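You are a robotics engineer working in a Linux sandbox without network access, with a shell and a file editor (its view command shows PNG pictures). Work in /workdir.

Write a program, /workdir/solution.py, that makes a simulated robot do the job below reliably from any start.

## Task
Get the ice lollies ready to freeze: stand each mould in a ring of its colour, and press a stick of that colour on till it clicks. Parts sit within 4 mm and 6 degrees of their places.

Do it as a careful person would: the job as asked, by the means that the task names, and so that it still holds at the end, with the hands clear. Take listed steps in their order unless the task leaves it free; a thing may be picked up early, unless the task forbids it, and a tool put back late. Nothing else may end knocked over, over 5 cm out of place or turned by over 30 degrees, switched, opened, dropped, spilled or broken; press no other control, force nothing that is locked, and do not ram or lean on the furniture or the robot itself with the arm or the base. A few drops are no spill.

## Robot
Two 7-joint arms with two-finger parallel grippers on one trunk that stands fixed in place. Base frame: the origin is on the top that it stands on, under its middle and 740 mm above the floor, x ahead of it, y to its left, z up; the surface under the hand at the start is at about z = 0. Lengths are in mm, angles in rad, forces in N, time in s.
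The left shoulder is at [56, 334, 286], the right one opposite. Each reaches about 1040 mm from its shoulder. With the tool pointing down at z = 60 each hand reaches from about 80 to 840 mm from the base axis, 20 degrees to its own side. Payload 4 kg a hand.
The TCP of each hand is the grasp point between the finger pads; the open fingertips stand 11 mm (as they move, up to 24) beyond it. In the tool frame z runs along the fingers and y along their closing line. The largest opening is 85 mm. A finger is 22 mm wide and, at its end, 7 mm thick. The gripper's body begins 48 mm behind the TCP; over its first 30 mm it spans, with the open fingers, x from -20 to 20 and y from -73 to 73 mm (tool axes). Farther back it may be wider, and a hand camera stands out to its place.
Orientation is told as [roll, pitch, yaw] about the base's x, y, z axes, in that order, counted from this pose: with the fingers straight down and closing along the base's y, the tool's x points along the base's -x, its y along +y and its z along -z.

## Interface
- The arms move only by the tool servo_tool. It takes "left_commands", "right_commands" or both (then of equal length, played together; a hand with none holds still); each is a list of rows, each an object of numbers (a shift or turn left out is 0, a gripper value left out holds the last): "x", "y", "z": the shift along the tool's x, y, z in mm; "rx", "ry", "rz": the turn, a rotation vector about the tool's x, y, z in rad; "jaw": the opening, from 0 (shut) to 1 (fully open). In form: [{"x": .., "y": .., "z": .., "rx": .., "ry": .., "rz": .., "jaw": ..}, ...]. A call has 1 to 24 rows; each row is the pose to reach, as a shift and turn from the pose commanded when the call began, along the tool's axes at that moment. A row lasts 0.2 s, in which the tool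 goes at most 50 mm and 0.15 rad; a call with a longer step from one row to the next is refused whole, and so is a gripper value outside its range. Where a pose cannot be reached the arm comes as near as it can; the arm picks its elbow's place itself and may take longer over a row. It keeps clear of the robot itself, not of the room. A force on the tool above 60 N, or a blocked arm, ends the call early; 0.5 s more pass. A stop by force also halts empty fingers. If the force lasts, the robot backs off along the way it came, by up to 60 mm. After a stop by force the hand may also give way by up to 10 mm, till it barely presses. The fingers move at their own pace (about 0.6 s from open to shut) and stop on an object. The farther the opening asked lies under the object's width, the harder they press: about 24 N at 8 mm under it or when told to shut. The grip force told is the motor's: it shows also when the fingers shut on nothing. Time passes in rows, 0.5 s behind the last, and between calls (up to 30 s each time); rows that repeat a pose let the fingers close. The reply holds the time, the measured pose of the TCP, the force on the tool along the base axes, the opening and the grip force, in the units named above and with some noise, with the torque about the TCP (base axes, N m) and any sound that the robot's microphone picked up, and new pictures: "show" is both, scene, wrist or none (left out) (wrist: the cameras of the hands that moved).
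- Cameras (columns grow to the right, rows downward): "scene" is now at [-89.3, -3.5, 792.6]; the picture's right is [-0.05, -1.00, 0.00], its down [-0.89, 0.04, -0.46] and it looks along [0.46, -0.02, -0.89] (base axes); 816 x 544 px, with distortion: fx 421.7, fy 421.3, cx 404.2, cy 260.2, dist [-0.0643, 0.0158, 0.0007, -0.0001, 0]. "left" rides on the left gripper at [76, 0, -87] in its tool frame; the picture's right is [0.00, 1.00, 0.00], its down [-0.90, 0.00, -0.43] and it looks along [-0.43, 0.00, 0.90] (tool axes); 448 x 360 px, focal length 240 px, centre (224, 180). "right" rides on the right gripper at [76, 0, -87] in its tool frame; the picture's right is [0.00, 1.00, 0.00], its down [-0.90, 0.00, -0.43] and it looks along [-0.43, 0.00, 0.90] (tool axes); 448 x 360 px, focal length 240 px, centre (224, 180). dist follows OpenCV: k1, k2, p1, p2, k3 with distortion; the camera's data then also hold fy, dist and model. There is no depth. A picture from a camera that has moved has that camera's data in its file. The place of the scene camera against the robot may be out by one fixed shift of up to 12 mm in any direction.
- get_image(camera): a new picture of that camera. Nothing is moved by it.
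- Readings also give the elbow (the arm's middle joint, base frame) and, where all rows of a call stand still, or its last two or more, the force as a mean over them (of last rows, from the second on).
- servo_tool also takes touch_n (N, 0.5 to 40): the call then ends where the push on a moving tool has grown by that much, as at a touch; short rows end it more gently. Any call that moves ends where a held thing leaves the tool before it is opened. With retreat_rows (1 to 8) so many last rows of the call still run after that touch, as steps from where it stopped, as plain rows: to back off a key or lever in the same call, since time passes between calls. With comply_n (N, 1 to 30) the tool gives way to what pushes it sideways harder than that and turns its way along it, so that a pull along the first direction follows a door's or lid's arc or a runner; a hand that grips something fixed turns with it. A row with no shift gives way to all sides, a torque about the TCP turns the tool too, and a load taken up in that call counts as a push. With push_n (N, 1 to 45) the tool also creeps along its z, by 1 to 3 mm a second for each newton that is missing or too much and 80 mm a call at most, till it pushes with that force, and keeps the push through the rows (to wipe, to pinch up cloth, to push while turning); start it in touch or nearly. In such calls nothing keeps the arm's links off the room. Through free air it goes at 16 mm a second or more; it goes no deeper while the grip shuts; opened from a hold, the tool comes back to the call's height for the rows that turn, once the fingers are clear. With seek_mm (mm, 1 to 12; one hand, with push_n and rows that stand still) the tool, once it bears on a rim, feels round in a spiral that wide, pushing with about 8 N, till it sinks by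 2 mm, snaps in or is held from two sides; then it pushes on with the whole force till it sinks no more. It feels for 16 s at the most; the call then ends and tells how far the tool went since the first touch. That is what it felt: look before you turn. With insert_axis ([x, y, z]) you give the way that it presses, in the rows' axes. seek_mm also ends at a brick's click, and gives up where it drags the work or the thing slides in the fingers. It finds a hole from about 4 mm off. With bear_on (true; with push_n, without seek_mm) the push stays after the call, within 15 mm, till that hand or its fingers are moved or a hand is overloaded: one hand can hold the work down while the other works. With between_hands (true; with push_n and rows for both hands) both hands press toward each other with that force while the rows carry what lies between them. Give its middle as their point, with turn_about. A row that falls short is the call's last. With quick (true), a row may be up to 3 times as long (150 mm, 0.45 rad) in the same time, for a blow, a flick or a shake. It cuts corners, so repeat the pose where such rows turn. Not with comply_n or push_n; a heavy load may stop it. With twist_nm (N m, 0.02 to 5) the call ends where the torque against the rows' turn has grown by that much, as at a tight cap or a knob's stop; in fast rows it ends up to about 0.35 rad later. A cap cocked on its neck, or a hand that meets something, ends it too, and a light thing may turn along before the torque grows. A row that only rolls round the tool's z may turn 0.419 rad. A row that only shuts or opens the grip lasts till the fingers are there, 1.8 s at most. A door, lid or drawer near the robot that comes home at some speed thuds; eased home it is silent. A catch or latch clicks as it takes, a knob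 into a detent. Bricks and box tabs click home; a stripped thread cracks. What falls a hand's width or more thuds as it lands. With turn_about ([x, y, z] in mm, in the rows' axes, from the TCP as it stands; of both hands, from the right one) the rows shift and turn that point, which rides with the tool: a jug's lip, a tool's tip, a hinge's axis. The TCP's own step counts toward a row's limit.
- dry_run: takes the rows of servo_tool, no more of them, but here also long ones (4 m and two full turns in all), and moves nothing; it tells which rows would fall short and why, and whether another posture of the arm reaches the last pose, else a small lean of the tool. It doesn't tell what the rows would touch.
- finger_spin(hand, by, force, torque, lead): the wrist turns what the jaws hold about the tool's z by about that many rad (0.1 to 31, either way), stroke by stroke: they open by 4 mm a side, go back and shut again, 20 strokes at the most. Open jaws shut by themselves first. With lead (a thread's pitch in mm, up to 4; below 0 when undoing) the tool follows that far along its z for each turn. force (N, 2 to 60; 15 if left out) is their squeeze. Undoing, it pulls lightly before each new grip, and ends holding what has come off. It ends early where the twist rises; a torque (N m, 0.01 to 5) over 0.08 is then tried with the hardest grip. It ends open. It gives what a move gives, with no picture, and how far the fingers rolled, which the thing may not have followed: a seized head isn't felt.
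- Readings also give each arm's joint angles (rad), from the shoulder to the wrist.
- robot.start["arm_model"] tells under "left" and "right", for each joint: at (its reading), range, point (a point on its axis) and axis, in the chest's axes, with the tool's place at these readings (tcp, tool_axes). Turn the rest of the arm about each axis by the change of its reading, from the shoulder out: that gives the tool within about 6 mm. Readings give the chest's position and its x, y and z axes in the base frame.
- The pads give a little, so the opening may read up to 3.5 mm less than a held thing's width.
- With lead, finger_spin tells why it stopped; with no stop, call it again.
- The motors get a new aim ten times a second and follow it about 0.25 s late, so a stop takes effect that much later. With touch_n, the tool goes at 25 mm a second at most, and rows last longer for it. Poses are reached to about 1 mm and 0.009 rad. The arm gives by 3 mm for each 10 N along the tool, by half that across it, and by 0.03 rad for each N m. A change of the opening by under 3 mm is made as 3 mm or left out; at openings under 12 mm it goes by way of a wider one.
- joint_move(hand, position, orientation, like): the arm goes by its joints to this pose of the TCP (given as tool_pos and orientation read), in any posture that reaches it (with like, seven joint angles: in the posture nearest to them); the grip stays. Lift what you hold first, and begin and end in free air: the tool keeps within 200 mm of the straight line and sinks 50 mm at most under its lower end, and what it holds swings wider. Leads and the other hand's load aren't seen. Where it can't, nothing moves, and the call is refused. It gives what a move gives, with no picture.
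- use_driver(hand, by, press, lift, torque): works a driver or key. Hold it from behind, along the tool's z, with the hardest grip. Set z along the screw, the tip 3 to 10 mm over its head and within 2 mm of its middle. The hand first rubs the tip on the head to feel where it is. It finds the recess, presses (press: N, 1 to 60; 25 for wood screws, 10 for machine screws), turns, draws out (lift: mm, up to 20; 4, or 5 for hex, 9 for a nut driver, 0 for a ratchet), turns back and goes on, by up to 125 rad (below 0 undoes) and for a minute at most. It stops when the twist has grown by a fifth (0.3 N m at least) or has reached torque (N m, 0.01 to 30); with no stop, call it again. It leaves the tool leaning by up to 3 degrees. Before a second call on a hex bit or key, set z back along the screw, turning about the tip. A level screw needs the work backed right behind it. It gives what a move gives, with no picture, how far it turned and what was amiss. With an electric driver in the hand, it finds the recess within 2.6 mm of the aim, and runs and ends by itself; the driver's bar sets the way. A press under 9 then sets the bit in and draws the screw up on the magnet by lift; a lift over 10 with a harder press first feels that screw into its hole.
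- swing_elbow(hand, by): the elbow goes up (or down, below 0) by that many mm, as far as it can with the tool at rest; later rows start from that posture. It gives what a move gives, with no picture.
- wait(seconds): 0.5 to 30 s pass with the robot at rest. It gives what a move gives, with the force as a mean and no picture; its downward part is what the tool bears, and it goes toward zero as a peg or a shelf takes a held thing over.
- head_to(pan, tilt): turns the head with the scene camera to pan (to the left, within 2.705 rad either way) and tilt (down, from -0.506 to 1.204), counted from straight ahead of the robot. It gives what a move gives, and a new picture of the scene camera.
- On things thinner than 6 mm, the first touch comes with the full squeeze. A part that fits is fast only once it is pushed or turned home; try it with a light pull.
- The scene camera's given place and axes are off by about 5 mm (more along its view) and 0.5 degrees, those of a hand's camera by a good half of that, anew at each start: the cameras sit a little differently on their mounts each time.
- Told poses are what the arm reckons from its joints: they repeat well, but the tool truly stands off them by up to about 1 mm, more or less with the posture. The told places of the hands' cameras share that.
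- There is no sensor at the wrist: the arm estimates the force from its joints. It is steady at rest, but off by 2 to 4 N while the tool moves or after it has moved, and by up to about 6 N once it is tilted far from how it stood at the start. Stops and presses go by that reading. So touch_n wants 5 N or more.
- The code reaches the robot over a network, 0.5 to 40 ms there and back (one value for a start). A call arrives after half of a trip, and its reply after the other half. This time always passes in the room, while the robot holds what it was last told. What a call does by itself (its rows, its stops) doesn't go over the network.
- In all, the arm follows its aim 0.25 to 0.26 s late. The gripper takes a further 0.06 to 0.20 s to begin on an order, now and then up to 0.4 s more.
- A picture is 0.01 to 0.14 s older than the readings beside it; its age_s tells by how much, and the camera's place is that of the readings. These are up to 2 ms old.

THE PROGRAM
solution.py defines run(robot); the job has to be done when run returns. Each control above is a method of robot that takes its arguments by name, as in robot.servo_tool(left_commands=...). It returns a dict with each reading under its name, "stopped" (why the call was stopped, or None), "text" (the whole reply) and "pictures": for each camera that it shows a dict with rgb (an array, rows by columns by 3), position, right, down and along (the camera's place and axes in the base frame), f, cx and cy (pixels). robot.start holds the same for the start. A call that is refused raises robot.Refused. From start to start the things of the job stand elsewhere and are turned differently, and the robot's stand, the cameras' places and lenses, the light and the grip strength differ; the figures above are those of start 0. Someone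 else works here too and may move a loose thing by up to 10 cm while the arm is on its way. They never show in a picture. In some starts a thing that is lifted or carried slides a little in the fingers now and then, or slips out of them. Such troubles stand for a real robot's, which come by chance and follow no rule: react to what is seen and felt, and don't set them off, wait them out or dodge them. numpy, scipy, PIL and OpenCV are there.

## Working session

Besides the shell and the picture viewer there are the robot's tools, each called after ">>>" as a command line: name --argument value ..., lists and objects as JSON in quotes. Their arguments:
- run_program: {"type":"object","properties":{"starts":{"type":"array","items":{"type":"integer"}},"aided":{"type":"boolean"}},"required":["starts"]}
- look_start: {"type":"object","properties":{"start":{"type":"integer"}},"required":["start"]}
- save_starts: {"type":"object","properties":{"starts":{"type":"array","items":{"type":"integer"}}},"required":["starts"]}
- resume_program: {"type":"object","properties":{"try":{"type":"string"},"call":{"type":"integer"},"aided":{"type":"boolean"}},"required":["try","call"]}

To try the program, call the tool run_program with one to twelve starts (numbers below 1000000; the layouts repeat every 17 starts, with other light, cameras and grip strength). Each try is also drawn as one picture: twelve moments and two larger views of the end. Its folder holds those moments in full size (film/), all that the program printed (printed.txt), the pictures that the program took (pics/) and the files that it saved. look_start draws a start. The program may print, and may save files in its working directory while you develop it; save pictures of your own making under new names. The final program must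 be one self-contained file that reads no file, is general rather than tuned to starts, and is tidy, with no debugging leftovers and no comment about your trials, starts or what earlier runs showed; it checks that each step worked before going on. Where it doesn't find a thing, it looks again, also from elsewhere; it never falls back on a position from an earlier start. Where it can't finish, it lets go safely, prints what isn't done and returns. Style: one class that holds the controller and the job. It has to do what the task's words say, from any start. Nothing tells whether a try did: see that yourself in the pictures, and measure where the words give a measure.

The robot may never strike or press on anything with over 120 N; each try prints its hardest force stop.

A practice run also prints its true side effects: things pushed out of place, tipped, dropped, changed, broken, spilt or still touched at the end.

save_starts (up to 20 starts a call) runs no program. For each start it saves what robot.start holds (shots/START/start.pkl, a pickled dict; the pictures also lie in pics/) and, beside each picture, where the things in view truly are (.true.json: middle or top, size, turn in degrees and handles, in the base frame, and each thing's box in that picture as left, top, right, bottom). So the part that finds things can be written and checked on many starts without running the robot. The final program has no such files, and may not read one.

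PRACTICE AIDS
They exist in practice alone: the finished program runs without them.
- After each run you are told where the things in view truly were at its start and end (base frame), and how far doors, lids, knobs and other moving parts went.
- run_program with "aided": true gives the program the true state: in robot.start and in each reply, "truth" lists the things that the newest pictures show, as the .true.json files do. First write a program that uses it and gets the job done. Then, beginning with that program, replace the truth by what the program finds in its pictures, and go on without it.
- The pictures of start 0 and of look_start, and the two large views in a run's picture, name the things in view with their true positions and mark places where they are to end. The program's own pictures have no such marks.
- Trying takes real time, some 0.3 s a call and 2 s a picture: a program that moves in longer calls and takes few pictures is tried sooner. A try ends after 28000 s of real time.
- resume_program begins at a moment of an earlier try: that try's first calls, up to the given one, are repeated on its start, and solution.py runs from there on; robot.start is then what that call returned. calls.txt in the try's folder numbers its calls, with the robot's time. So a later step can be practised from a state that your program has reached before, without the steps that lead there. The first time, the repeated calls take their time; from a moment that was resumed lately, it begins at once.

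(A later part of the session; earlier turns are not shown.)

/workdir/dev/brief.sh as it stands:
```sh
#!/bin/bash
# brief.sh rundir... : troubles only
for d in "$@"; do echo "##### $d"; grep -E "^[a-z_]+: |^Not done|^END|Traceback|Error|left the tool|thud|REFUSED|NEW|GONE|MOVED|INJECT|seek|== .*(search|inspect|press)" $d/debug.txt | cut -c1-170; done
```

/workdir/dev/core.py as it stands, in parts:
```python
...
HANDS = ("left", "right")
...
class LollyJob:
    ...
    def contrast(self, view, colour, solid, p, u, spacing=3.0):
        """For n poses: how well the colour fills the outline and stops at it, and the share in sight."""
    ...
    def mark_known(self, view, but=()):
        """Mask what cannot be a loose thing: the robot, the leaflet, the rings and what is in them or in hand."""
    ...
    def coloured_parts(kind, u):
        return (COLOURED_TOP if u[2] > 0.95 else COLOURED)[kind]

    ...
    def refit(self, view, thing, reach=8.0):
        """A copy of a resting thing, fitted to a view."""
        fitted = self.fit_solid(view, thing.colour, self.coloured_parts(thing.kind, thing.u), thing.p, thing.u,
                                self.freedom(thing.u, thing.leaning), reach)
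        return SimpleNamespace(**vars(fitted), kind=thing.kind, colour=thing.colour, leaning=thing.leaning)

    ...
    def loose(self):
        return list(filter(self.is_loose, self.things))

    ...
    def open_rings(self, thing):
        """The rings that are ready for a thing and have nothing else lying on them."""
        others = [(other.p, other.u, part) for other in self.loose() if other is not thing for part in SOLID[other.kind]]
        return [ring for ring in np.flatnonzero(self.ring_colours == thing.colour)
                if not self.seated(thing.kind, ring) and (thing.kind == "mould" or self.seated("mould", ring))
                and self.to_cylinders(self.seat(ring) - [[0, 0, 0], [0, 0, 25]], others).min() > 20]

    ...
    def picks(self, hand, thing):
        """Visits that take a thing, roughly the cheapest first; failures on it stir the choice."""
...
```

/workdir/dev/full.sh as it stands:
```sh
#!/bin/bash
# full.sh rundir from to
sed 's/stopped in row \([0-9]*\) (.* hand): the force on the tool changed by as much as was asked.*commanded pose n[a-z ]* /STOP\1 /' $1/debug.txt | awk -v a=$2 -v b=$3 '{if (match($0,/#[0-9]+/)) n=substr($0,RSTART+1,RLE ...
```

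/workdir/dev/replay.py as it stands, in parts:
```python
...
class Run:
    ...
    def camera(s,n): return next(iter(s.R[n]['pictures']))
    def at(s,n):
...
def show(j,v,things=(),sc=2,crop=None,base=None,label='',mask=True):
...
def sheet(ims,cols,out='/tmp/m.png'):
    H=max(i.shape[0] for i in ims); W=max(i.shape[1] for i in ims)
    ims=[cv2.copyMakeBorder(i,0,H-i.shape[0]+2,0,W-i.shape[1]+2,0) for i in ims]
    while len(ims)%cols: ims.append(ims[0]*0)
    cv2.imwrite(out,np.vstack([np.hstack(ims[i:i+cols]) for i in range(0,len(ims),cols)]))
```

>>> run_program --starts '[1,9,10,11,12,13,14,15,16]' --aided true

```text
start 1: the program ran to its end; ended at 492 s after 323 calls; force stops 0; side effects: none; picture: runs/012_start1/film.png
truly, at the start (base frame, mm): lolly stand middle [300.0, -50.0, 25.0], turned -90.0 degrees; green lolly mould middle [472.0, 309.0, 40.0], turned 136.0 degrees; purple lolly mould middle [350.0, 305.0, 40.0], turned 32.0 degrees; orange lolly mould middle [141.0, 30.0, 40.0], turned 4.0 degrees; orange lolly mould middle [284.0, 165.0, 40.0], turned 123.0 degrees; green lolly mould middle [177.0, 313.0, 40.0], turned -134.0 degrees; purple lolly mould middle [159.0, 239.0, 40.0], turned 159.0 degrees; green lolly stick middle [255.0, -384.0, 56.0], turned -90.0 degrees; purple lolly stick middle [151.0, -190.0, 23.0], turned -134.0 degrees; orange lolly stick middle [31.0, -156.0, 23.0], turned -144.0 degrees; orange lolly stick middle [466.0, -333.0, 23.0], turned 52.0 degrees; green lolly stick middle [270.0, -475.0, 18.0], turned -93.0 degrees; purple lolly stick middle [414.0, -217.0, 23.0], turned 126.0 degrees; stick holder middle [290.0, -320.0, 30.0], turned -90.0 degrees; leaflet middle [614.0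, -10.0, 133.0], turned -82.0 degrees
truly, at the end (base frame, mm): lolly stand middle [300.0, -50.0, 25.0], turned -90.0 degrees; green lolly mould middle [334.0, -49.0, 45.0], turned 91.0 degrees; purple lolly mould middle [336.0, -119.0, 45.0], turned -12.0 degrees; orange lolly mould middle [265.0, -120.0, 45.0], turned 34.0 degrees; orange lolly mould middle [336.0, 21.0, 45.0], turned 97.0 degrees; green lolly mould middle [264.0, 20.0, 45.0], turned -134.0 degrees; purple lolly mould middle [265.0, -49.0, 45.0], turned 159.0 degrees; green lolly stick middle [334.0, -49.0, 74.0], turned -90.0 degrees; purple lolly stick middle [265.0, -49.0, 74.0], turned -165.0 degrees; orange lolly stick middle [265.0, -120.0, 74.0], turned 179.0 degrees; orange lolly stick middle [336.0, 21.0, 74.0], turned 162.0 degrees; green lolly stick middle [264.0, 20.0, 74.0], turned 148.0 degrees; purple lolly stick middle [336.0, -119.0, 74.0], turned 102.0 degrees; stick holder middle [290.0, -320.0, 30.0], turned -90.0 degrees
END t 492 calls 323 pics 85 real 468 cpu 46

start 9: the program ran to its end; ended at 535 s after 356 calls; force stops 0; side effects: none; picture: runs/012_start9/film.png
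truly, at the start (base frame, mm): lolly stand middle [366.0, -29.0, 25.0], turned -83.0 degrees; green lolly mould middle [89.0, 215.0, 40.0], turned -126.0 degrees; purple lolly mould middle [177.0, 121.0, 40.0], turned 29.0 degrees; orange lolly mould middle [246.0, 287.0, 40.0], turned -133.0 degrees; orange lolly mould middle [400.0, 198.0, 40.0], turned -115.0 degrees; green lolly mould middle [158.0, 388.0, 40.0], turned 2.0 degrees; purple lolly mould middle [444.0, 297.0, 40.0], turned 148.0 degrees; green lolly stick middle [467.0, -250.0, 23.0], turned 119.0 degrees; purple lolly stick middle [195.0, -138.0, 23.0], turned 44.0 degrees; orange lolly stick middle [305.0, -206.0, 56.0], turned -90.0 degrees; orange lolly stick middle [228.0, -264.0, 23.0], turned 138.0 degrees; green lolly stick middle [201.0, -25.0, 23.0], turned -58.0 degrees; purple lolly stick middle [161.0, -387.0, 23.0], turned -88.0 degrees; stick holder middle [340.0, -270.0, 30.0], turned -90.0 degrees; leaflet middle [671.0, 21.0, 133.0], turned -100.0 degrees
truly, at the end (base frame, mm): lolly stand middle [366.0, -29.0, 25.0], turned -83.0 degrees; green lolly mould middle [400.0, -24.0, 45.0], turned -157.0 degrees; purple lolly mould middle [409.0, -94.0, 45.0], turned -31.0 degrees; orange lolly mould middle [340.0, -102.0, 45.0], turned -164.0 degrees; orange lolly mould middle [392.0, 44.0, 45.0], turned -129.0 degrees; green lolly mould middle [321.0, 37.0, 45.0], turned 3.0 degrees; purple lolly mould middle [332.0, -33.0, 45.0], turned 105.0 degrees; green lolly stick middle [400.0, -24.0, 74.0], turned 132.0 degrees; purple lolly stick middle [332.0, -33.0, 74.0], turned 166.0 degrees; orange lolly stick middle [340.0, -102.0, 74.0], turned -90.0 degrees; orange lolly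 stick middle [392.0, 44.0, 74.0], turned -169.0 degrees; green lolly stick middle [321.0, 37.0, 74.0], turned 166.0 degrees; purple lolly stick middle [409.0, -94.0, 74.0], turned -179.0 degrees; stick holder middle [340.0, -270.0, 30.0], turned -90.0 degrees
END t 536 calls 356 pics 93 real 519 cpu 55

start 10: the program ran to its end; ended at 599 s after 390 calls; force stops 0; side effects: none; picture: runs/012_start10/film.png
truly, at the start (base frame, mm): lolly stand middle [343.0, -217.0, 25.0], turned 88.0 degrees; green lolly mould middle [369.0, 143.0, 40.0], turned -137.0 degrees; purple lolly mould middle [332.0, 211.0, 40.0], turned 70.0 degrees; orange lolly mould middle [407.0, 225.0, 40.0], turned -96.0 degrees; orange lolly mould middle [278.0, -11.0, 40.0], turned -92.0 degrees; green lolly mould middle [173.0, 115.0, 40.0], turned -76.0 degrees; purple lolly mould middle [463.0, 104.0, 40.0], turned -147.0 degrees; green lolly stick middle [205.0, -568.0, 23.0], turned 139.0 degrees; purple lolly stick middle [375.0, -470.0, 56.0], turned -90.0 degrees; orange lolly stick middle [469.0, -196.0, 23.0], turned 29.0 degrees; orange lolly stick middle [466.0, -520.0, 23.0], turned -168.0 degrees; green lolly stick middle [221.0, -341.0, 23.0], turned -92.0 degrees; purple lolly stick middle [202.0, -128.0, 23.0], turned 169.0 degrees; stick holder middle [340.0, -470.0, 30.0], turned -90.0 degrees; leaflet middle [641.0, -244.0, 133.0], turned -89.0 degrees
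truly, at the end (base frame, mm): lolly stand middle [343.0, -217.0, 25.0], turned 88.0 degrees; green lolly mould middle [380.0, -63.0, 17.0], turned 168.0 degrees; purple lolly mould middle [379.0, -218.0, 45.0], turned 65.0 degrees; orange lolly mould middle [381.0, -149.0, 45.0], turned -150.0 degrees; orange lolly mould middle [306.0, -285.0, 45.0], turned -107.0 degrees; green lolly mould middle [376.0, -289.0, 45.0], turned -171.0 degrees; purple lolly mould middle [311.0, -145.0, 45.0], turned -177.0 degrees; green lolly stick middle [205.0, -568.0, 23.0], turned 139.0 degrees; purple lolly stick middle [379.0, -218.0, 74.0], turned -45.0 degrees; orange lolly stick middle [306.0, -285.0, 74.0], turned 105.0 degrees; orange lolly stick middle [381.0, -149.0, 74.0], turned 133.0 degrees; green lolly stick middle [376.0, -289.0, 74.0], turned 165.0 degrees; purple lolly stick middle [311.0, -145.0, 74.0], turned 90.0 degrees; stick holder middle [340.0, -470.0, 30.0], turned -90.0 degrees
Not done: one green ring has no mould
END t 599 calls 390 pics 133 real 577 cpu 84

start 11: the program ran to its end; ended at 528 s after 346 calls; force stops 0; side effects: none; picture: runs/012_start11/film.png
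truly, at the start (base frame, mm): lolly stand middle [410.0, -51.0, 25.0], turned -169.0 degrees; green lolly mould middle [289.0, 243.0, 40.0], turned 145.0 degrees; purple lolly mould middle [448.0, 309.0, 40.0], turned 174.0 degrees; orange lolly mould middle [192.0, 237.0, 40.0], turned 134.0 degrees; orange lolly mould middle [403.0, 142.0, 40.0], turned 8.0 degrees; green lolly mould middle [314.0, 420.0, 40.0], turned 162.0 degrees; purple lolly mould middle [361.0, 211.0, 40.0], turned -20.0 degrees; green lolly stick middle [186.0, -186.0, 23.0], turned 82.0 degrees; purple lolly stick middle [379.0, -462.0, 23.0], turned 102.0 degrees; orange lolly stick middle [217.0, 12.0, 23.0], turned -46.0 degrees; orange lolly stick middle [524.0, -361.0, 23.0], turned 170.0 degrees; green lolly stick middle [256.0, -411.0, 23.0], turned 156.0 degrees; purple lolly stick middle [73.0, -183.0, 23.0], turned 17.0 degrees; stick holder middle [340.0, -270.0, 30.0], turned -90.0 degrees; leaflet middle [688.0, 11.0, 133.0], turned -95.0 degrees
truly, at the end (base frame, mm): lolly stand middle [410.0, -51.0, 25.0], turned -169.0 degrees; green lolly mould middle [472.0, -2.0, 45.0], turned 120.0 degrees; purple lolly mould middle [404.0, -16.0, 45.0], turned 128.0 degrees; orange lolly mould middle [486.0, -73.0, 45.0], turned 135.0 degrees; orange lolly mould middle [334.0, -28.0, 45.0], turned 7.0 degrees; green lolly mould middle [417.0, -85.0, 45.0], turned 119.0 degrees; purple lolly mould middle [348.0, -97.0, 45.0], turned -63.0 degrees; green lolly stick middle [417.0, -85.0, 74.0], turned 81.0 degrees; purple lolly stick middle [404.0, -16.0, 74.0], turned -175.0 degrees; orange lolly stick middle [486.0, -73.0, 74.0], turned -73.0 degrees; orange lolly stick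 middle [334.0, -28.0, 74.0], turned 142.0 degrees; green lolly stick middle [472.0, -2.0, 74.0], turned -165.0 degrees; purple lolly stick middle [348.0, -97.0, 74.0], turned -60.0 degrees; stick holder middle [340.0, -270.0, 30.0], turned -90.0 degrees
END t 528 calls 346 pics 89 real 489 cpu 53

start 12: the program ran to its end; ended at 518 s after 348 calls; force stops 0; side effects: none; picture: runs/012_start12/film.png
truly, at the start (base frame, mm): lolly stand middle [458.0, 39.0, 25.0], turned 105.0 degrees; green lolly mould middle [577.0, 245.0, 40.0], turned -137.0 degrees; purple lolly mould middle [233.0, 183.0, 40.0], turned 81.0 degrees; orange lolly mould middle [405.0, 217.0, 40.0], turned 6.0 degrees; orange lolly mould middle [159.0, 281.0, 40.0], turned -114.0 degrees; green lolly mould middle [281.0, 247.0, 40.0], turned -11.0 degrees; purple lolly mould middle [360.0, 397.0, 40.0], turned -139.0 degrees; green lolly stick middle [461.0, -206.0, 23.0], turned -101.0 degrees; purple lolly stick middle [194.0, -127.0, 23.0], turned 51.0 degrees; orange lolly stick middle [209.0, -313.0, 23.0], turned -80.0 degrees; orange lolly stick middle [215.0, -228.0, 23.0], turned 7.0 degrees; green lolly stick middle [292.0, -16.0, 23.0], turned -2.0 degrees; purple lolly stick middle [494.0, -376.0, 23.0], turned -137.0 degrees; stick holder middle [340.0, -270.0, 30.0], turned -90.0 degrees; leaflet middle [683.0, -76.0, 133.0], turned -94.0 degrees
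truly, at the end (base frame, mm): lolly stand middle [458.0, 39.0, 25.0], turned 105.0 degrees; green lolly mould middle [511.0, -19.0, 45.0], turned -166.0 degrees; purple lolly mould middle [493.0, 49.0, 45.0], turned 66.0 degrees; orange lolly mould middle [474.0, 115.0, 45.0], turned -10.0 degrees; orange lolly mould middle [442.0, -38.0, 45.0], turned 156.0 degrees; green lolly mould middle [425.0, 31.0, 45.0], turned -42.0 degrees; purple lolly mould middle [406.0, 98.0, 45.0], turned 175.0 degrees; green lolly stick middle [425.0, 31.0, 74.0], turned -137.0 degrees; purple lolly stick middle [406.0, 98.0, 74.0], turned 96.0 degrees; orange lolly stick middle [442.0, -38.0, 74.0], turned -148.0 degrees; orange lolly stick middle [474.0, 115.0, 74.0], turned 75.0 degrees; green lolly stick middle [511.0, -19.0, 74.0], turned 60.0 degrees; purple lolly stick middle [493.0, 49.0, 74.0], turned 169.0 degrees; stick holder middle [340.0, -270.0, 30.0], turned -90.0 degrees
END t 518 calls 348 pics 92 real 484 cpu 52

start 13: the program ran to its end; ended at 535 s after 344 calls; force stops 0; side effects: none; picture: runs/012_start13/film.png
truly, at the start (base frame, mm): lolly stand middle [355.0, 102.0, 25.0], turned 157.0 degrees; green lolly mould middle [449.0, -203.0, 40.0], turned 70.0 degrees; purple lolly mould middle [370.0, -153.0, 40.0], turned -108.0 degrees; orange lolly mould middle [101.0, -131.0, 40.0], turned 18.0 degrees; orange lolly mould middle [173.0, -13.0, 40.0], turned -37.0 degrees; green lolly mould middle [534.0, 64.0, 40.0], turned -121.0 degrees; purple lolly mould middle [83.0, 84.0, 40.0], turned 142.0 degrees; green lolly stick middle [719.0, -261.0, 23.0], turned 178.0 degrees; purple lolly stick middle [711.0, 116.0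, 23.0], turned -117.0 degrees; orange lolly stick middle [477.0, -66.0, 23.0], turned 163.0 degrees; orange lolly stick middle [817.0, -157.0, 23.0], turned -109.0 degrees; green lolly stick middle [656.0, 25.0, 56.0], turned 0.0 degrees; purple lolly stick middle [587.0, -209.0, 23.0], turned -108.0 degrees; leaflet middle [478.0, 349.0, 133.0], turned 3.0 degrees; stick holder middle [720.0, -10.0, 30.0], turned 0.0 degrees
truly, at the end (base frame, mm): lolly stand middle [355.0, 102.0, 25.0], turned 157.0 degrees; green lolly mould middle [341.0, 71.0, 45.0], turned 99.0 degrees; purple lolly mould middle [277.0, 97.0, 45.0], turned -92.0 degrees; orange lolly mould middle [304.0, 161.0, 45.0], turned 49.0 degrees; orange lolly mould middle [407.0, 43.0, 45.0], turned -88.0 degrees; green lolly mould middle [434.0, 109.0, 45.0], turned -76.0 degrees; purple lolly mould middle [370.0, 135.0, 45.0], turned 81.0 degrees; green lolly stick middle [341.0, 71.0, 74.0], turned 26.0 degrees; purple lolly stick middle [277.0, 97.0, 74.0], turned -104.0 degrees; orange lolly stick middle [407.0, 43.0, 74.0], turned 159.0 degrees; orange lolly stick middle [304.0, 161.0, 74.0], turned -120.0 degrees; green lolly stick middle [434.0, 109.0, 74.0], turned 0.0 degrees; purple lolly stick middle [370.0, 135.0, 74.0], turned -125.0 degrees; leaflet middle [478.0, 349.0, 133.0], turned 3.0 degrees
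END t 535 calls 344 pics 89 real 502 cpu 54

start 14: the program ran to its end; ended at 539 s after 347 calls; force stops 0; side effects: none; picture: runs/012_start14/film.png
truly, at the start (base frame, mm): lolly stand middle [347.0, -28.0, 25.0], turned 90.0 degrees; green lolly mould middle [257.0, 137.0, 40.0], turned -64.0 degrees; purple lolly mould middle [262.0, 239.0, 40.0], turned -103.0 degrees; orange lolly mould middle [531.0, 395.0, 40.0], turned -153.0 degrees; orange lolly mould middle [509.0, 7.0, 40.0], turned -54.0 degrees; green lolly mould middle [423.0, 450.0, 40.0], turned 136.0 degrees; purple lolly mould middle [343.0, 146.0, 40.0], turned -98.0 degrees; green lolly stick middle [493.0, -387.0, 23.0], turned -162.0 degrees; purple lolly stick middle [217.0, -374.0, 23.0], turned 169.0 degrees; orange lolly stick middle [194.0, 15.0, 23.0], turned -38.0 degrees; orange lolly stick middle [488.0, -156.0, 23.0], turned 83.0 degrees; green lolly stick middle [211.0, -176.0, 23.0], turned 84.0 degrees; purple lolly stick middle [370.0, -459.0, 23.0], turned -99.0 degrees; stick holder middle [340.0, -270.0, 30.0], turned -90.0 degrees; leaflet middle [683.0, -60.0, 133.0], turned -90.0 degrees
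truly, at the end (base frame, mm): lolly stand middle [347.0, -28.0, 25.0], turned 90.0 degrees; green lolly mould middle [312.0, -28.0, 45.0], turned -95.0 degrees; purple lolly mould middle [382.0, -29.0, 45.0], turned -135.0 degrees; orange lolly mould middle [383.0, 42.0, 45.0], turned 164.0 degrees; orange lolly mould middle [313.0, -99.0, 45.0], turned -84.0 degrees; green lolly mould middle [383.0, -99.0, 45.0], turned 76.0 degrees; purple lolly mould middle [312.0, 42.0, 45.0], turned -113.0 degrees; green lolly stick middle [383.0, -99.0, 74.0], turned -59.0 degrees; purple lolly stick middle [312.0, 42.0, 74.0], turned -156.0 degrees; orange lolly stick middle [313.0, -99.0, 74.0], turned -71.0 degrees; orange lolly stick middle [383.0, 42.0, 74.0], turned -166.0 degrees; green lolly stick middle [312.0, -28.0, 74.0], turned -151.0 degrees; purple lolly stick middle [382.0, -29.0, 74.0], turned -57.0 degrees; stick holder middle [340.0, -270.0, 30.0], turned -90.0 degrees
END t 539 calls 347 pics 89 real 506 cpu 52

start 15: the program ran to its end; ended at 486 s after 328 calls; force stops 0; side effects: none; picture: runs/012_start15/film.png
truly, at the start (base frame, mm): lolly stand middle [426.0, 97.0, 25.0], turned 74.0 degrees; green lolly mould middle [301.0, 300.0, 40.0], turned -78.0 degrees; purple lolly mould middle [557.0, 380.0, 40.0], turned -91.0 degrees; orange lolly mould middle [170.0, 313.0, 40.0], turned -69.0 degrees; orange lolly mould middle [268.0, 213.0, 40.0], turned 139.0 degrees; green lolly mould middle [518.0, 508.0, 40.0], turned 136.0 degrees; purple lolly mould middle [201.0, 91.0, 40.0], turned -28.0 degrees; green lolly stick middle [169.0, -221.0, 23.0], turned -25.0 degrees; purple lolly stick middle [375.0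, -170.0, 56.0], turned -90.0 degrees; orange lolly stick middle [305.0, -106.0, 56.0], turned -90.0 degrees; orange lolly stick middle [165.0, -118.0, 23.0], turned -4.0 degrees; green lolly stick middle [245.0, -7.0, 23.0], turned 175.0 degrees; purple lolly stick middle [489.0, -216.0, 23.0], turned -27.0 degrees; stick holder middle [340.0, -170.0, 30.0], turned -90.0 degrees; leaflet middle [680.0, 21.0, 133.0], turned -92.0 degrees
truly, at the end (base frame, mm): lolly stand middle [426.0, 97.0, 25.0], turned 74.0 degrees; green lolly mould middle [394.0, 108.0, 45.0], turned -139.0 degrees; purple lolly mould middle [413.0, 174.0, 45.0], turned -121.0 degrees; orange lolly mould middle [374.0, 41.0, 45.0], turned -99.0 degrees; orange lolly mould middle [479.0, 154.0, 45.0], turned 94.0 degrees; green lolly mould middle [440.0, 20.0, 45.0], turned 76.0 degrees; purple lolly mould middle [461.0, 88.0, 45.0], turned -43.0 degrees; green lolly stick middle [440.0, 20.0, 74.0], turned -90.0 degrees; purple lolly stick middle [461.0, 88.0, 74.0], turned -75.0 degrees; orange lolly stick middle [374.0, 41.0, 74.0], turned -75.0 degrees; orange lolly stick middle [479.0, 154.0, 74.0], turned 74.0 degrees; green lolly stick middle [394.0, 108.0, 74.0], turned 64.0 degrees; purple lolly stick middle [413.0, 174.0, 74.0], turned 74.0 degrees
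END t 486 calls 328 pics 86 real 457 cpu 47

start 16: the program ran to its end; ended at 490 s after 313 calls; force stops 0; side effects: none; picture: runs/012_start16/film.png
truly, at the start (base frame, mm): lolly stand middle [423.0, 37.0, 25.0], turned -100.0 degrees; green lolly mould middle [425.0, 414.0, 40.0], turned 61.0 degrees; purple lolly mould middle [471.0, 247.0, 40.0], turned -67.0 degrees; orange lolly mould middle [402.0, 286.0, 40.0], turned -115.0 degrees; orange lolly mould middle [256.0, 249.0, 40.0], turned -78.0 degrees; green lolly mould middle [400.0, 212.0, 40.0], turned -117.0 degrees; purple lolly mould middle [243.0, 324.0, 40.0], turned 78.0 degrees; green lolly stick middle [172.0, -278.0, 23.0], turned -98.0 degrees; purple lolly stick middle [492.0, -325.0, 23.0], turned 28.0 degrees; orange lolly stick middle [181.0, 49.0, 23.0], turned -162.0 degrees; orange lolly stick middle [228.0, -428.0, 23.0], turned 152.0 degrees; green lolly stick middle [510.0, -193.0, 23.0], turned 25.0 degrees; purple lolly stick middle [250.0, -95.0, 23.0], turned -116.0 degrees; stick holder middle [340.0, -270.0, 30.0], turned -90.0 degrees; leaflet middle [710.0, 74.0, 133.0], turned -90.0 degrees
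truly, at the end (base frame, mm): lolly stand middle [423.0, 37.0, 25.0], turned -100.0 degrees; green lolly mould middle [400.0, 111.0, 45.0], turned 16.0 degrees; purple lolly mould middle [388.0, 44.0, 45.0], turned -112.0 degrees; orange lolly mould middle [471.0, 99.0, 45.0], turned -161.0 degrees; orange lolly mould middle [376.0, -26.0, 45.0], turned -92.0 degrees; green lolly mould middle [458.0, 29.0, 45.0], turned -103.0 degrees; purple lolly mould middle [445.0, -38.0, 45.0], turned 33.0 degrees; green lolly stick middle [400.0, 111.0, 74.0], turned -149.0 degrees; purple lolly stick middle [388.0, 44.0, 74.0], turned 164.0 degrees; orange lolly stick middle [470.0, 99.0, 74.0], turned -150.0 degrees; orange lolly stick middle [376.0, -26.0, 74.0], turned -59.0 degrees; green lolly stick middle [458.0, 29.0, 74.0], turned 180.0 degrees; purple lolly stick middle [445.0, -38.0, 74.0], turned -60.0 degrees; stick holder middle [340.0, -270.0, 30.0], turned -90.0 degrees
END t 490 calls 313 pics 81 real 466 cpu 44
```

```bash
cd /workdir; dev/brief.sh runs/012_*
```

```text
##### runs/012_start1
    #240 joint_move REFUSED it found no way there; nothing moved right [583.7 -18.8 334.8] [0.38 0.32 -0.44 2.01 -1.18 -0.58 -0.08]
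    #291 t442 servo_tool r {} p[304.3 -534.1 181.7] F[1.9 -0.6 -1.2] gap 0.0/23 stopped in row 6 (right hand): the held thing left the tool; the commanded pose is now the
take: the green stick is not in the fingers
== #292 t443 search 
  #294 right NEW green stick p[242 -505 22] u[0.85 -0.42 0.31] q0.90 g1.4 f0 ERR [1.7 0.2 0.4] 1deg
== #319 t486 inspect 
END t 492 calls 323 pics 85 real 468 cpu 46
##### runs/012_start10
== #18 t40 search 
  #20 right NEW green stick p[213 -575 23] u[0.76 -0.65 -0.02] q0.93 g1.4 f0 ERR [-0.3 0.1 0.2] 1deg
  #20 right GONE green mould p[195 -540 80] u[0.00 -0.00 1.00] q0.76 g2.6 f1 ERR [21.8 -654.6 -0.0] 0deg
    #78 t134 joint_move l {} p[390.4 7.4 243.2] F[0.4 -0.8 1.4] gap 28.3/0 stopped (left hand): the held thing left the tool; the commanded pose is now the measured one [
deliver: the green mould is not in the fingers
== #78 t134 inspect 
== #84 t144 search 
  #86 left NEW green mould p[371 -103 20] u[-0.24 -0.96 0.11] q0.75 g1.3 f0 ERR [0.3 -1.6 -1.1] -1deg
== #313 t504 search 
== #316 t507 search 
== #321 t515 search 
search: the left arm did not get to its posture
== #322 t519 search 
== #325 t521 search 
== #328 t525 search 
== #331 t529 search 
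== #334 t533 search 
== #337 t536 search 
== #340 t539 search 
== #343 t543 search 
== #346 t546 search 
== #349 t550 search 
== #352 t553 search 
== #355 t556 search 
== #358 t563 search 
== #361 t565 search 
== #364 t569 search 
== #366 t569 search 
== #369 t574 search 
== #372 t577 search 
== #375 t579 search 
== #379 t585 search 
== #382 t588 search 
== #385 t591 search 
Not done: one green ring has no mould
END t 599 calls 390 pics 133 real 577 cpu 84
##### runs/012_start11
  #142 left GONE purple stick p[62 -188 23] u[-0.95 -0.30 -0.00] q0.92 g1.7 f0 ERR [-0.0 -2.0 0.1] 0deg
  #160 scene NEW purple stick p[63 -188 23] u[-0.95 -0.30 0.00] q0.91 g2.0 f0 ERR [0.5 -1.5 -0.0] -0deg
take: the left arm has no free way
    #268 t412 servo_tool l {} p[187.8 -172.3 188.7] F[1.5 -1.2 0.1] gap 0.0/27 stopped in row 6 (left hand): the held thing left the tool; the commanded pose is now the m
take: the green stick is not in the fingers
== #269 t413 search 
  #271 left NEW green stick p[185 -189 22] u[0.17 0.86 -0.48] q0.91 g1.3 f0 ERR [0.1 -1.6 1.0] 1deg
== #343 t524 inspect 
END t 528 calls 346 pics 89 real 489 cpu 53
##### runs/012_start12
    #242 t352 joint_move r {} p[509.3 -317.5 189.0] F[1.6 2.9 -1.5] gap 0.0/36 stopped (right hand): the held thing left the tool; the commanded pose is now the measured 
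deliver: the purple stick is not in the fingers
== #243 t354 inspect 
== #247 t361 search 
  #250 scene NEW purple stick p[415 -457 23] u[0.12 0.99 -0.04] q0.87 g2.7 f0 ERR [7.2 -1.5 -3.6] -26deg
take: the hand's goal has moved
== #344 t508 inspect 
END t 518 calls 348 pics 92 real 484 cpu 52
##### runs/012_start13
  #220 right holder MOVED [0.79 4.58 0.06] holderERR [0.6 3.6] 3.2
  #223 right holder MOVED [1.18 -3.68 -0.05] holderERR [1.8 -0.1] 0.4
    #270 t416 servo_tool r {} p[499.8 -131.7 107.9] F[2.4 -0.9 -1.1] gap 0.0/30 stopped in row 4 (right hand): the held thing left the tool; the commanded pose is now the
deliver: the green stick is not in the fingers
== #273 t423 inspect 
  #275 right NEW green stick p[498 52 22] u[0.14 -0.93 0.33] q0.90 g1.1 f0 ERR [-0.1 -0.3 0.2] -0deg
== #341 t529 inspect 
END t 535 calls 344 pics 89 real 502 cpu 54
##### runs/012_start14
== #343 t530 inspect 
END t 539 calls 347 pics 89 real 506 cpu 52
##### runs/012_start15
    #307 joint_move REFUSED it found no way there; nothing moved left [395.2 114.7 268.2] [0.05 0.35 0.05 1.89 2.33 -1.28 2.23]
== #320 t468 inspect 
END t 486 calls 328 pics 86 real 457 cpu 47
##### runs/012_start16
    #196 joint_move REFUSED it found no way there; nothing moved left [327.3 -81.9 241.7] [0.97 0.25 -0.33 2.05 1.04 0.58 0.23]
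== #308 t480 inspect 
END t 490 calls 313 pics 81 real 466 cpu 44
##### runs/012_start9
== #18 t36 search 
  #20 right NEW purple stick p[161 -375 23] u[-0.05 1.00 0.01] q0.91 g1.3 f0 ERR [0.6 0.4 -0.1] -0deg
== #21 t48 search 
  #23 left NEW green mould p[159 387 80] u[-0.00 0.00 1.00] q0.93 g1.2 f0 ERR [0.8 -1.2 0.0] 0deg
    #226 joint_move REFUSED it found no way there; nothing moved right [282.1 265.4 702.0] [1.41 0.09 -0.02 1.66 -0.91 -0.59 0.53]
== #351 t526 inspect 
END t 536 calls 356 pics 93 real 519 cpu 55
```

```bash
cd /workdir; dev/full.sh runs/012_start10 70 100 | cut -c1-180; cat > /tmp/d1.py <<'E'
import sys; sys.path.insert(0,'/workdir/dev')
from replay import *
r=Run('012_start10')
n=[n for n in r.views if n>=313][0]
j,v,T=r.at(n)
for t in j.loose(): print(t.kind,t.colour,t.p.round(),t.u.round(2),t.failures)
print([ (t['name'],t['centre'],t['tilt'],t['yaw']) for t in T if 'green' in t['name']])
t=[t for t in j.loose() if t.kind=='mould'][0]
for h in HANDS:
    for pk in itertools.islice(j.picks(h,t),8):
        g=pk.grip; print(h,round(np.degrees(np.arctan2(g.u[0],-g.u[2]))),pk.gap,pk.R[2,1].round(2),round(pk.clearance,2),round(pk.cost))
print(j.open_rings(t), j.stand)
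ims=[]
for n in (86,[n for n in r.views if n>=313 and r.camera(n)=='scene'][0]):
    j,v,T=r.at(n); ims.append(show(j,v,j.loose(),sc=2 if r.camera(n)!='scene' else 3,crop=(np.array([380,-63,20.]),180 if r.camera(n)!='scene' else 120)))
sheet(ims,2)
E
python /tmp/d1.py
```

```text
  #70 aim green mould p[369 142 80] u[-0.00 0.00 1.00] q0.93 g0.8 f1 ERR [-0.1 -0.5 -0.1] 0deg holderERR [0.3 -1.1] -0.1
  #73 aim green mould p[369 143 80] u[-0.00 0.00 1.00] q0.92 g0.6 f1 ERR [0.2 -0.4 -0.1] 0deg holderERR [0.3 -1.1] -0.1
    #75 t129 servo_tool l {'touch_n': 6.0} p[369.7 142.9 79.0] F[1.8 -1.5 0.6] gap 58.4/0  
    #76 t131 servo_tool l {} p[369.7 143.0 79.1] F[2.0 -1.5 1.0] gap 38.5/30  
== #77 t132 deliver 
    #78 t134 joint_move l {} p[390.4 7.4 243.2] F[0.4 -0.8 1.4] gap 28.3/0 stopped (left hand): the held thing left the tool; the commanded pose is now the measured one ['heard: th
deliver: the green mould is not in the fingers
== #78 t134 inspect 
  #80 ring 0 reads None
  #80 ring 1 reads None
  #80 ring 2 reads 1
  #80 ring 3 reads None
  #80 ring 4 reads None
  #80 ring 5 reads 1
  #82 ring 0 reads 0
  #82 ring 1 reads None
  #82 ring 3 reads 0
  #82 ring 4 reads 0
  #84 ring 1 reads 0
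== #84 t144 search 
  #86 left NEW green mould p[371 -103 20] u[-0.24 -0.96 0.11] q0.75 g1.3 f0 ERR [0.3 -1.6 -1.1] -1deg
== #87 t148 take 
  pick left rim b0 gap 58 roll 0.00 cl 6.1 cost 2.0 orange mould p[278 -11 80] u[-0.00 0.00 1.00] q0.92 g1.2 f0 ERR [0.1 -0.2 0.1] 0deg
    #88 t151 servo_tool l {} p[370.0 -109.8 249.9] F[2.0 -1.2 -1.2] gap 58.4/0  
  #90 aim orange mould p[278 -11 80] u[-0.00 0.00 1.00] q0.91 g1.0 f1 ERR [0.3 -0.4 0.1] 0deg holderERR [0.3 -1.1] -0.1
  #93 aim orange mould p[278 -11 80] u[-0.00 0.00 1.00] q0.91 g0.6 f1 ERR [0.3 -0.4 0.1] 0deg holderERR [0.3 -1.1] -0.1
    #95 t160 servo_tool l {'touch_n': 6.0} p[278.0 -11.3 78.6] F[0.1 -1.2 0.0] gap 58.4/0  
    #96 t162 servo_tool l {} p[278.1 -11.3 78.6] F[0.2 -1.4 0.2] gap 38.5/30  
== #97 t164 deliver 
  #100 ring 3 reads None
  #100 aim ring 3 cost 7.1 goal[305.7 -286.1 85.0] seat[0.0 0.0 0.0]  standERR [0.4 -0.5] -0.2 held ERR [-0.6 -0.3 -0.5] 0deg
stick green [ 214. -577.   23.] [ 0.75 -0.66 -0.  ] 0
mould green [ 369. -102.   20.] [-0.28 -0.95  0.14] 0
[('green lolly mould', [380.0, -63.0, 17.0], 85, 168.0), ('green lolly mould', [376.0, -289.0, 45.0], 0, -171.0), ('green lolly stick', [205.0, -568.0, 23.0], 90, 139.0), ('green lolly stick', [376.0, -289.0, 74.0], 0, 165.0)]
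[np.int64(4)] [ 343.69796541 -217.66858419    1.53575267]
```

View /tmp/m.png

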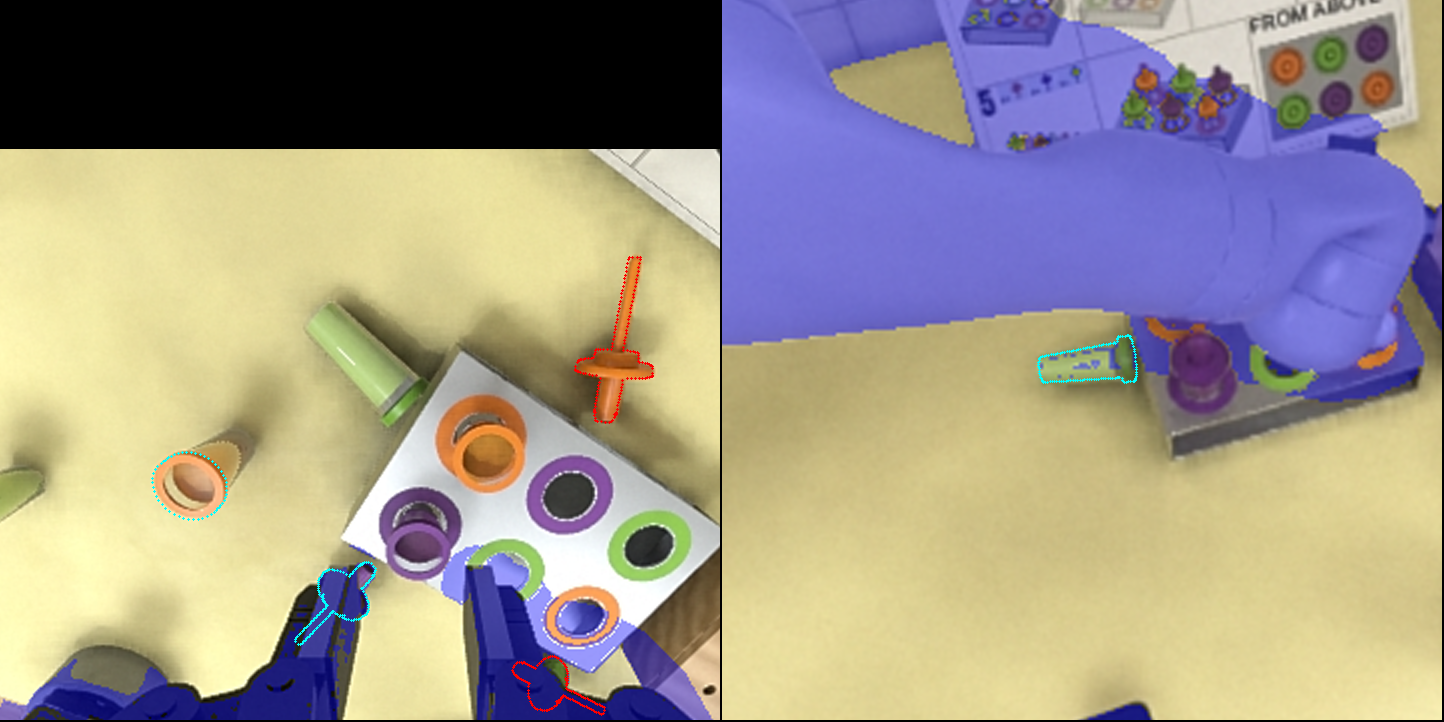

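```bash
cd /workdir; cat > /tmp/d1.py <<'E'
import sys; sys.path.insert(0,'/workdir/dev')
from replay import *
ims=[]
for d,n,p in (('010_start0',21,(428,201)),('011_start6',102,(488,417)),('012_start11',142,(62,-188))):
    r=Run(d); j,v,T=r.at(n); j.mark_known(v)
    t=min(j.loose(),key=lambda t:np.linalg.norm(t.p[:2]-p)); f=j.refit(v,t)
    print(d,j.contrast(v,t.colour,j.coloured_parts(t.kind,t.u),t.p,t.u),f.quality,f.sight)
    ims+= [show(j,v,[t],sc=1.5)]
sheet(ims,3)
r=Run('012_start10')
for n in (320,321,322,323): print(n,r.K[n],r.R[n].get('left_joint angles'),r.R[n].get('stopped'), r.R[n].get('left_tool_pos'))
E
python /tmp/d1.py
```

```text
010_start0 (array([0.37005914]), array([1.])) 0.43542501473912176 1.0
011_start6 (array([-0.00643542]), array([0.58678557])) -0.0032177080839516973 0.5867855674342105
012_start11 (array([-0.00288877]), array([0.6473107])) 0.0011343332849722294 0.5648521505376344
320 ('get_image', {'camera': 'right'}) None None None
321 ('get_image', {'camera': 'scene'}) None None None
322 ('joint_move', {'hand': 'left', 'position': [111.18560126006935, 514.5520206661338, 241.0672978251207], 'like': [-1.0528630838165125, 0.0002210427243616497, 0.008014130261808309, 2.141121875223367, 0.15920428953481297, 1.2635637277819447, 0.46890724267850586], 'orientation': [0.0, -0.2999999999999998, -2.617993877991494]}) [-0.606, -0.016, 0.452, 2.155, 0.168, 1.264, 0.459] None [110.8, 514.4, 240.7]
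323 ('joint_move', {'hand': 'right', 'position': [384.9999999999999, -115.00000000000014, 250.00000000000023], 'like': [0.584032944690806, 0.25274469009726364, 0.003923912848205185, 1.7573292661838598, -0.001169347598496286, 1.1314348239448377, 0.4674112728958012], 'orientation': [0.0, 2.220446049250313e-16, -2.0943951023931957]}) [-0.604, -0.016, 0.452, 2.154, 0.168, 1.264, 0.459] None [111.2, 514.6, 241.0]
```

View /tmp/m.png

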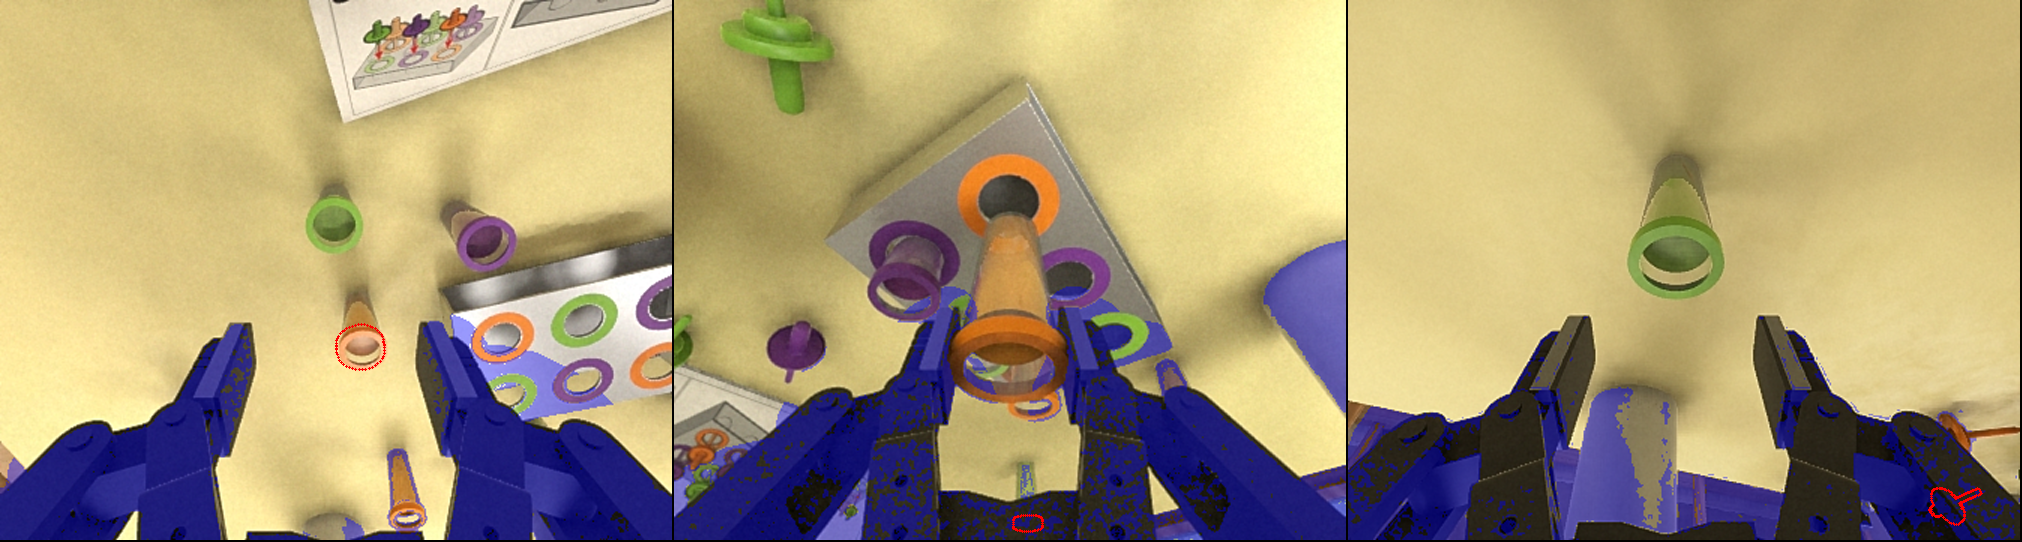

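```bash
cd /workdir; cat dev/fake.py; sed -n 1,30p dev/test_shots.py; ls dev
```

```text
"""Kinematic stand-in for the robot, with the true things, to test planning alone."""
import sys; sys.path.insert(0,'dev')
from core import *; import pickle, time, copy
from colstat import truth
from test_shots import true_pose
class Refused(Exception): pass
class Fake:
    Refused=Refused
    def __init__(s,start): s.start=start; s.j=None; s.q={h:np.array(start[h+'_joint angles']) for h in HANDS}; s.gap={h:85. for h in HANDS}; s.t=0; s.hops=0
    def reply(s,**k):
        r={'stopped':None,'text':'heard: snap','t':s.t}
        for h in HANDS:
            p,R=s.j.forward(s.j.arms[h],s.q[h][None])[:2]
            r[h+'_tool_pos']=p[0]; r[h+'_orientation']=Rotation.from_matrix(R[0]@TOOL_DOWN).as_euler('xyz'); r[h+'_joint angles']=s.q[h]; r[h+'_finger_gap']=s.gap[h]; r[h+'_grasp_force']=0
        r.update(k); return r
    def joint_move(s,hand,position,orientation,like):
        s.t+=.5+3*np.abs(s.q[hand]-like).max(); s.q[hand]=np.array(like); s.hops+=1; return s.reply()
    def servo_tool(s,touch_n=None,**k):
        (key,rows),=k.items(); h=key.split('_')[0]; arm=s.j.arms[h]
        p,R=(a[0] for a in s.j.forward(arm,s.q[h][None])[:2]); s.t+=.5+.2*len(rows)
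        for r in rows:
            if 'jaw' in r: s.gap[h]={28:38.,0:GRIP_WIDTH[s.j.part]}.get(round(r['jaw']*85),r['jaw']*85); continue
            q,ok=s.j.follow(arm,s.q[h][None],(p+R@[r['x'],r['y'],r['z']])[None],(R@s.j.turn([r['rx'],r['ry'],r['rz']]))[None],4)
            if ok[0]: s.q[h]=q[0]
        return s.reply()
class Job(LollyJob):
    verbose=False
    def look(s,c):
        v=object()
        for t in s.things: t.view=v
        return v
    def take_view(s,c): return None
    def release(s,gap):
        t=s.load.thing; super().release(gap); t.p=np.append(t.p[:2],s.depth_below(t.kind,t.u))
    def refit_grip(s,v): pass
    def read_ring(s,v,ring): return None,s.seat(ring)
    def inspect(s): s.hover(HANDS,s.stand,250.,tilts=(-.6,-.45)); s.rings_in_doubt=False
    def plan_view(s,*a):
        if not s.things: return super().plan_view(*a)
        ok=(s.cells[:,0]>-60)&(np.abs(s.cells[:,1])<600)&(s.before_wall(s.cells)>0)
        return np.where(ok,-1,1).reshape(PLAN_CELLS).astype(np.float32)
    def set_down(s,v):
        s.relaid+=1
        if s.verbose: print('  ',s.note,'-> laid at',v.p.round(),'cost %.1f'%v.cost)
        super().set_down(v)
    relaid=0; part='handle'; least=9
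    def search(s): s.nsearch+=1
    def take(s,pick):
        s.part=pick.grip.part
        s.note='%s %s %s %s b%d gap %.0f roll %.2f cl %.1f cost %.1f'%(pick.hand[0],pick.thing.colour,s.part,pick.thing.p.round(),round(np.degrees(np.arctan2(pick.grip.u[0],-pick.grip.u[2]))),pick.gap,pick.R[2,1],pick.clearance,pick.cost); s.least=min(s.least,pick.clearance); s.worst=max(s.worst,pick.cost)
        super().take(pick)
    def insert_mould(s,pl):
        s.worst=max(s.worst,pl.cost)
        if s.verbose: print('  ',s.note,'-> ring',pl.ring,'cost %.1f'%pl.cost,'t %.0f'%s.robot.t,'cpu %.0f'%(time.time()-s.t0))
        super().insert_mould(pl)
    def insert_stick(s,pl): s.insert_mould(pl); return True
def setup(i):
    s=pickle.load(open(f'shots/{i}/start.pkl','rb')); f=Fake(s); j=Job(f); f.j=j; j.nsearch=0; j.worst=0; j.t0=time.time()
    v=j.make_view('scene',s['pictures']['scene']); j.find_leaflet(v); j.stand=j.find_stand(v); j.read_ring_colours(v)
    T={}
    for k in range(i%17,77,17):
        for t in truth(k): T[(t['name'],tuple(t['centre']))]=t
    for t in T.values():
        n=t['name']; c=t['centre']
        if n=='lolly stand': y=np.radians(t['yaw']); j.stand=np.array([c[0],c[1],y+np.pi*round((j.stand[2]-y)/np.pi)])
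        elif n=='stick holder': j.holder=np.array([c[0],c[1],np.radians(t['yaw'])])
        elif n[-5:] in KINDS:
            p,u=true_pose(t)
            if not any(np.linalg.norm(p-o.p)<15 for o in j.things): j.things.append(SimpleNamespace(kind=n[-5:],colour=n.split()[0],p=p,u=u,ring=None,clicked=False,failures=0,grain=1,quality=1,view=None))
    return j
def play(j,tag):
    for h in HANDS: j.attempt(j.park,h)
    j.work()
    for h in HANDS: j.attempt(j.park,h)
    print(tag,'n',len(j.things),'undone',j.undone(),[(t.kind,t.p.round(),t.u.round(2)) for t in j.loose()],'relaid',j.relaid,'least %.2f'%j.least,'sim %.0f hops %d worst %.0f cpu %.0f'%(j.robot.t,j.robot.hops,j.worst,time.time()-j.t0),flush=True)
if __name__=='__main__':
    Job.verbose='-v' in sys.argv
    for i in [int(a) for a in sys.argv[1:] if a!='-v']: play(setup(i),i)
import sys; sys.path.insert(0,'dev')
from core import *; import pickle, time
from colstat import truth
def true_pose(t):
    c=np.array(t['centre']); tilt=np.radians(t['tilt']); yaw=np.radians(t['yaw'])
    u=np.array([-np.cos(yaw)*np.sin(tilt),-np.sin(yaw)*np.sin(tilt),np.cos(tilt)])
    return (c+u*(40 if 'mould' in t['name'] else 11.5)),u
def draw(j,v,things):
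    im=v.rgb[:,:,::-1].astype(np.uint8).copy(); im[v.robot]=im[v.robot]*0.6+np.array([100,0,0])
    im=cv2.resize(im,None,fx=2,fy=2,interpolation=cv2.INTER_CUBIC)
    def pts(P,col):
        for x,y in j.project(v,P.reshape(-1,3)):
            if 0<=x<v.shape[1] and 0<=y<v.shape[0]: cv2.circle(im,(int(2*x+1),int(2*y+1)),1,col,-1)
    def box(b,col):
        c,A,h=b; t=np.linspace(-1,1,40)
        for k in range(3):
            for a in(-1,1):
                for bb in(-1,1):
                    L=np.zeros((40,3)); L[:,k]=t; L[:,(k+1)%3]=a; L[:,(k+2)%3]=bb; pts(c+(L*h)@A.T,col)
    for t in things:
        P,N,o=j.outline(v,OPAQUE[t.kind],t.p,t.u,2.); pts(P[o],(0,0,255))
        x,y=j.project(v,t.p); cv2.putText(im,'%s %.2f'%(t.kind[0],getattr(t,'quality',0)),(int(2*x+20),int(2*y-20)),0,.5,(0,0,0),1)
    if j.stand is not None: pts(j.outline(v,OPAQUE['ring'],j.ring_centres(j.stand),np.tile(UP,(6,1)))[0],(255,0,0))
    if j.holder is not None: box(j.box(j.holder,HOLDER_SIZE),(255,0,0))
    if j.leaflet is not None: box(j.leaflet_box(),(255,0,255))
    if j.wall is not None: pts(np.array([*j.wall[:2],0])+np.linspace(-900,900,200)[:,None]*j.heading(j.wall[2]+np.pi/2),(0,0,255))
    return im
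if __name__=='__main__':
  for i in map(int,sys.argv[1:]):
    t0=time.time(); s=pickle.load(open(f'shots/{i}/start.pkl','rb')); j=LollyJob(SimpleNamespace(start=s)); T=truth(i); N={t['name']:t for t in T}
bench_detect.py
bench_grip.py
bench_ring.py
brief.sh
build.sh
colstat.py
core.py
ed.py
fake.py
full.sh
harness.py
kin.py
mont.py
probe_lib.py
rect.py
replay.py
slides.py
test_shots.py
why.py
```

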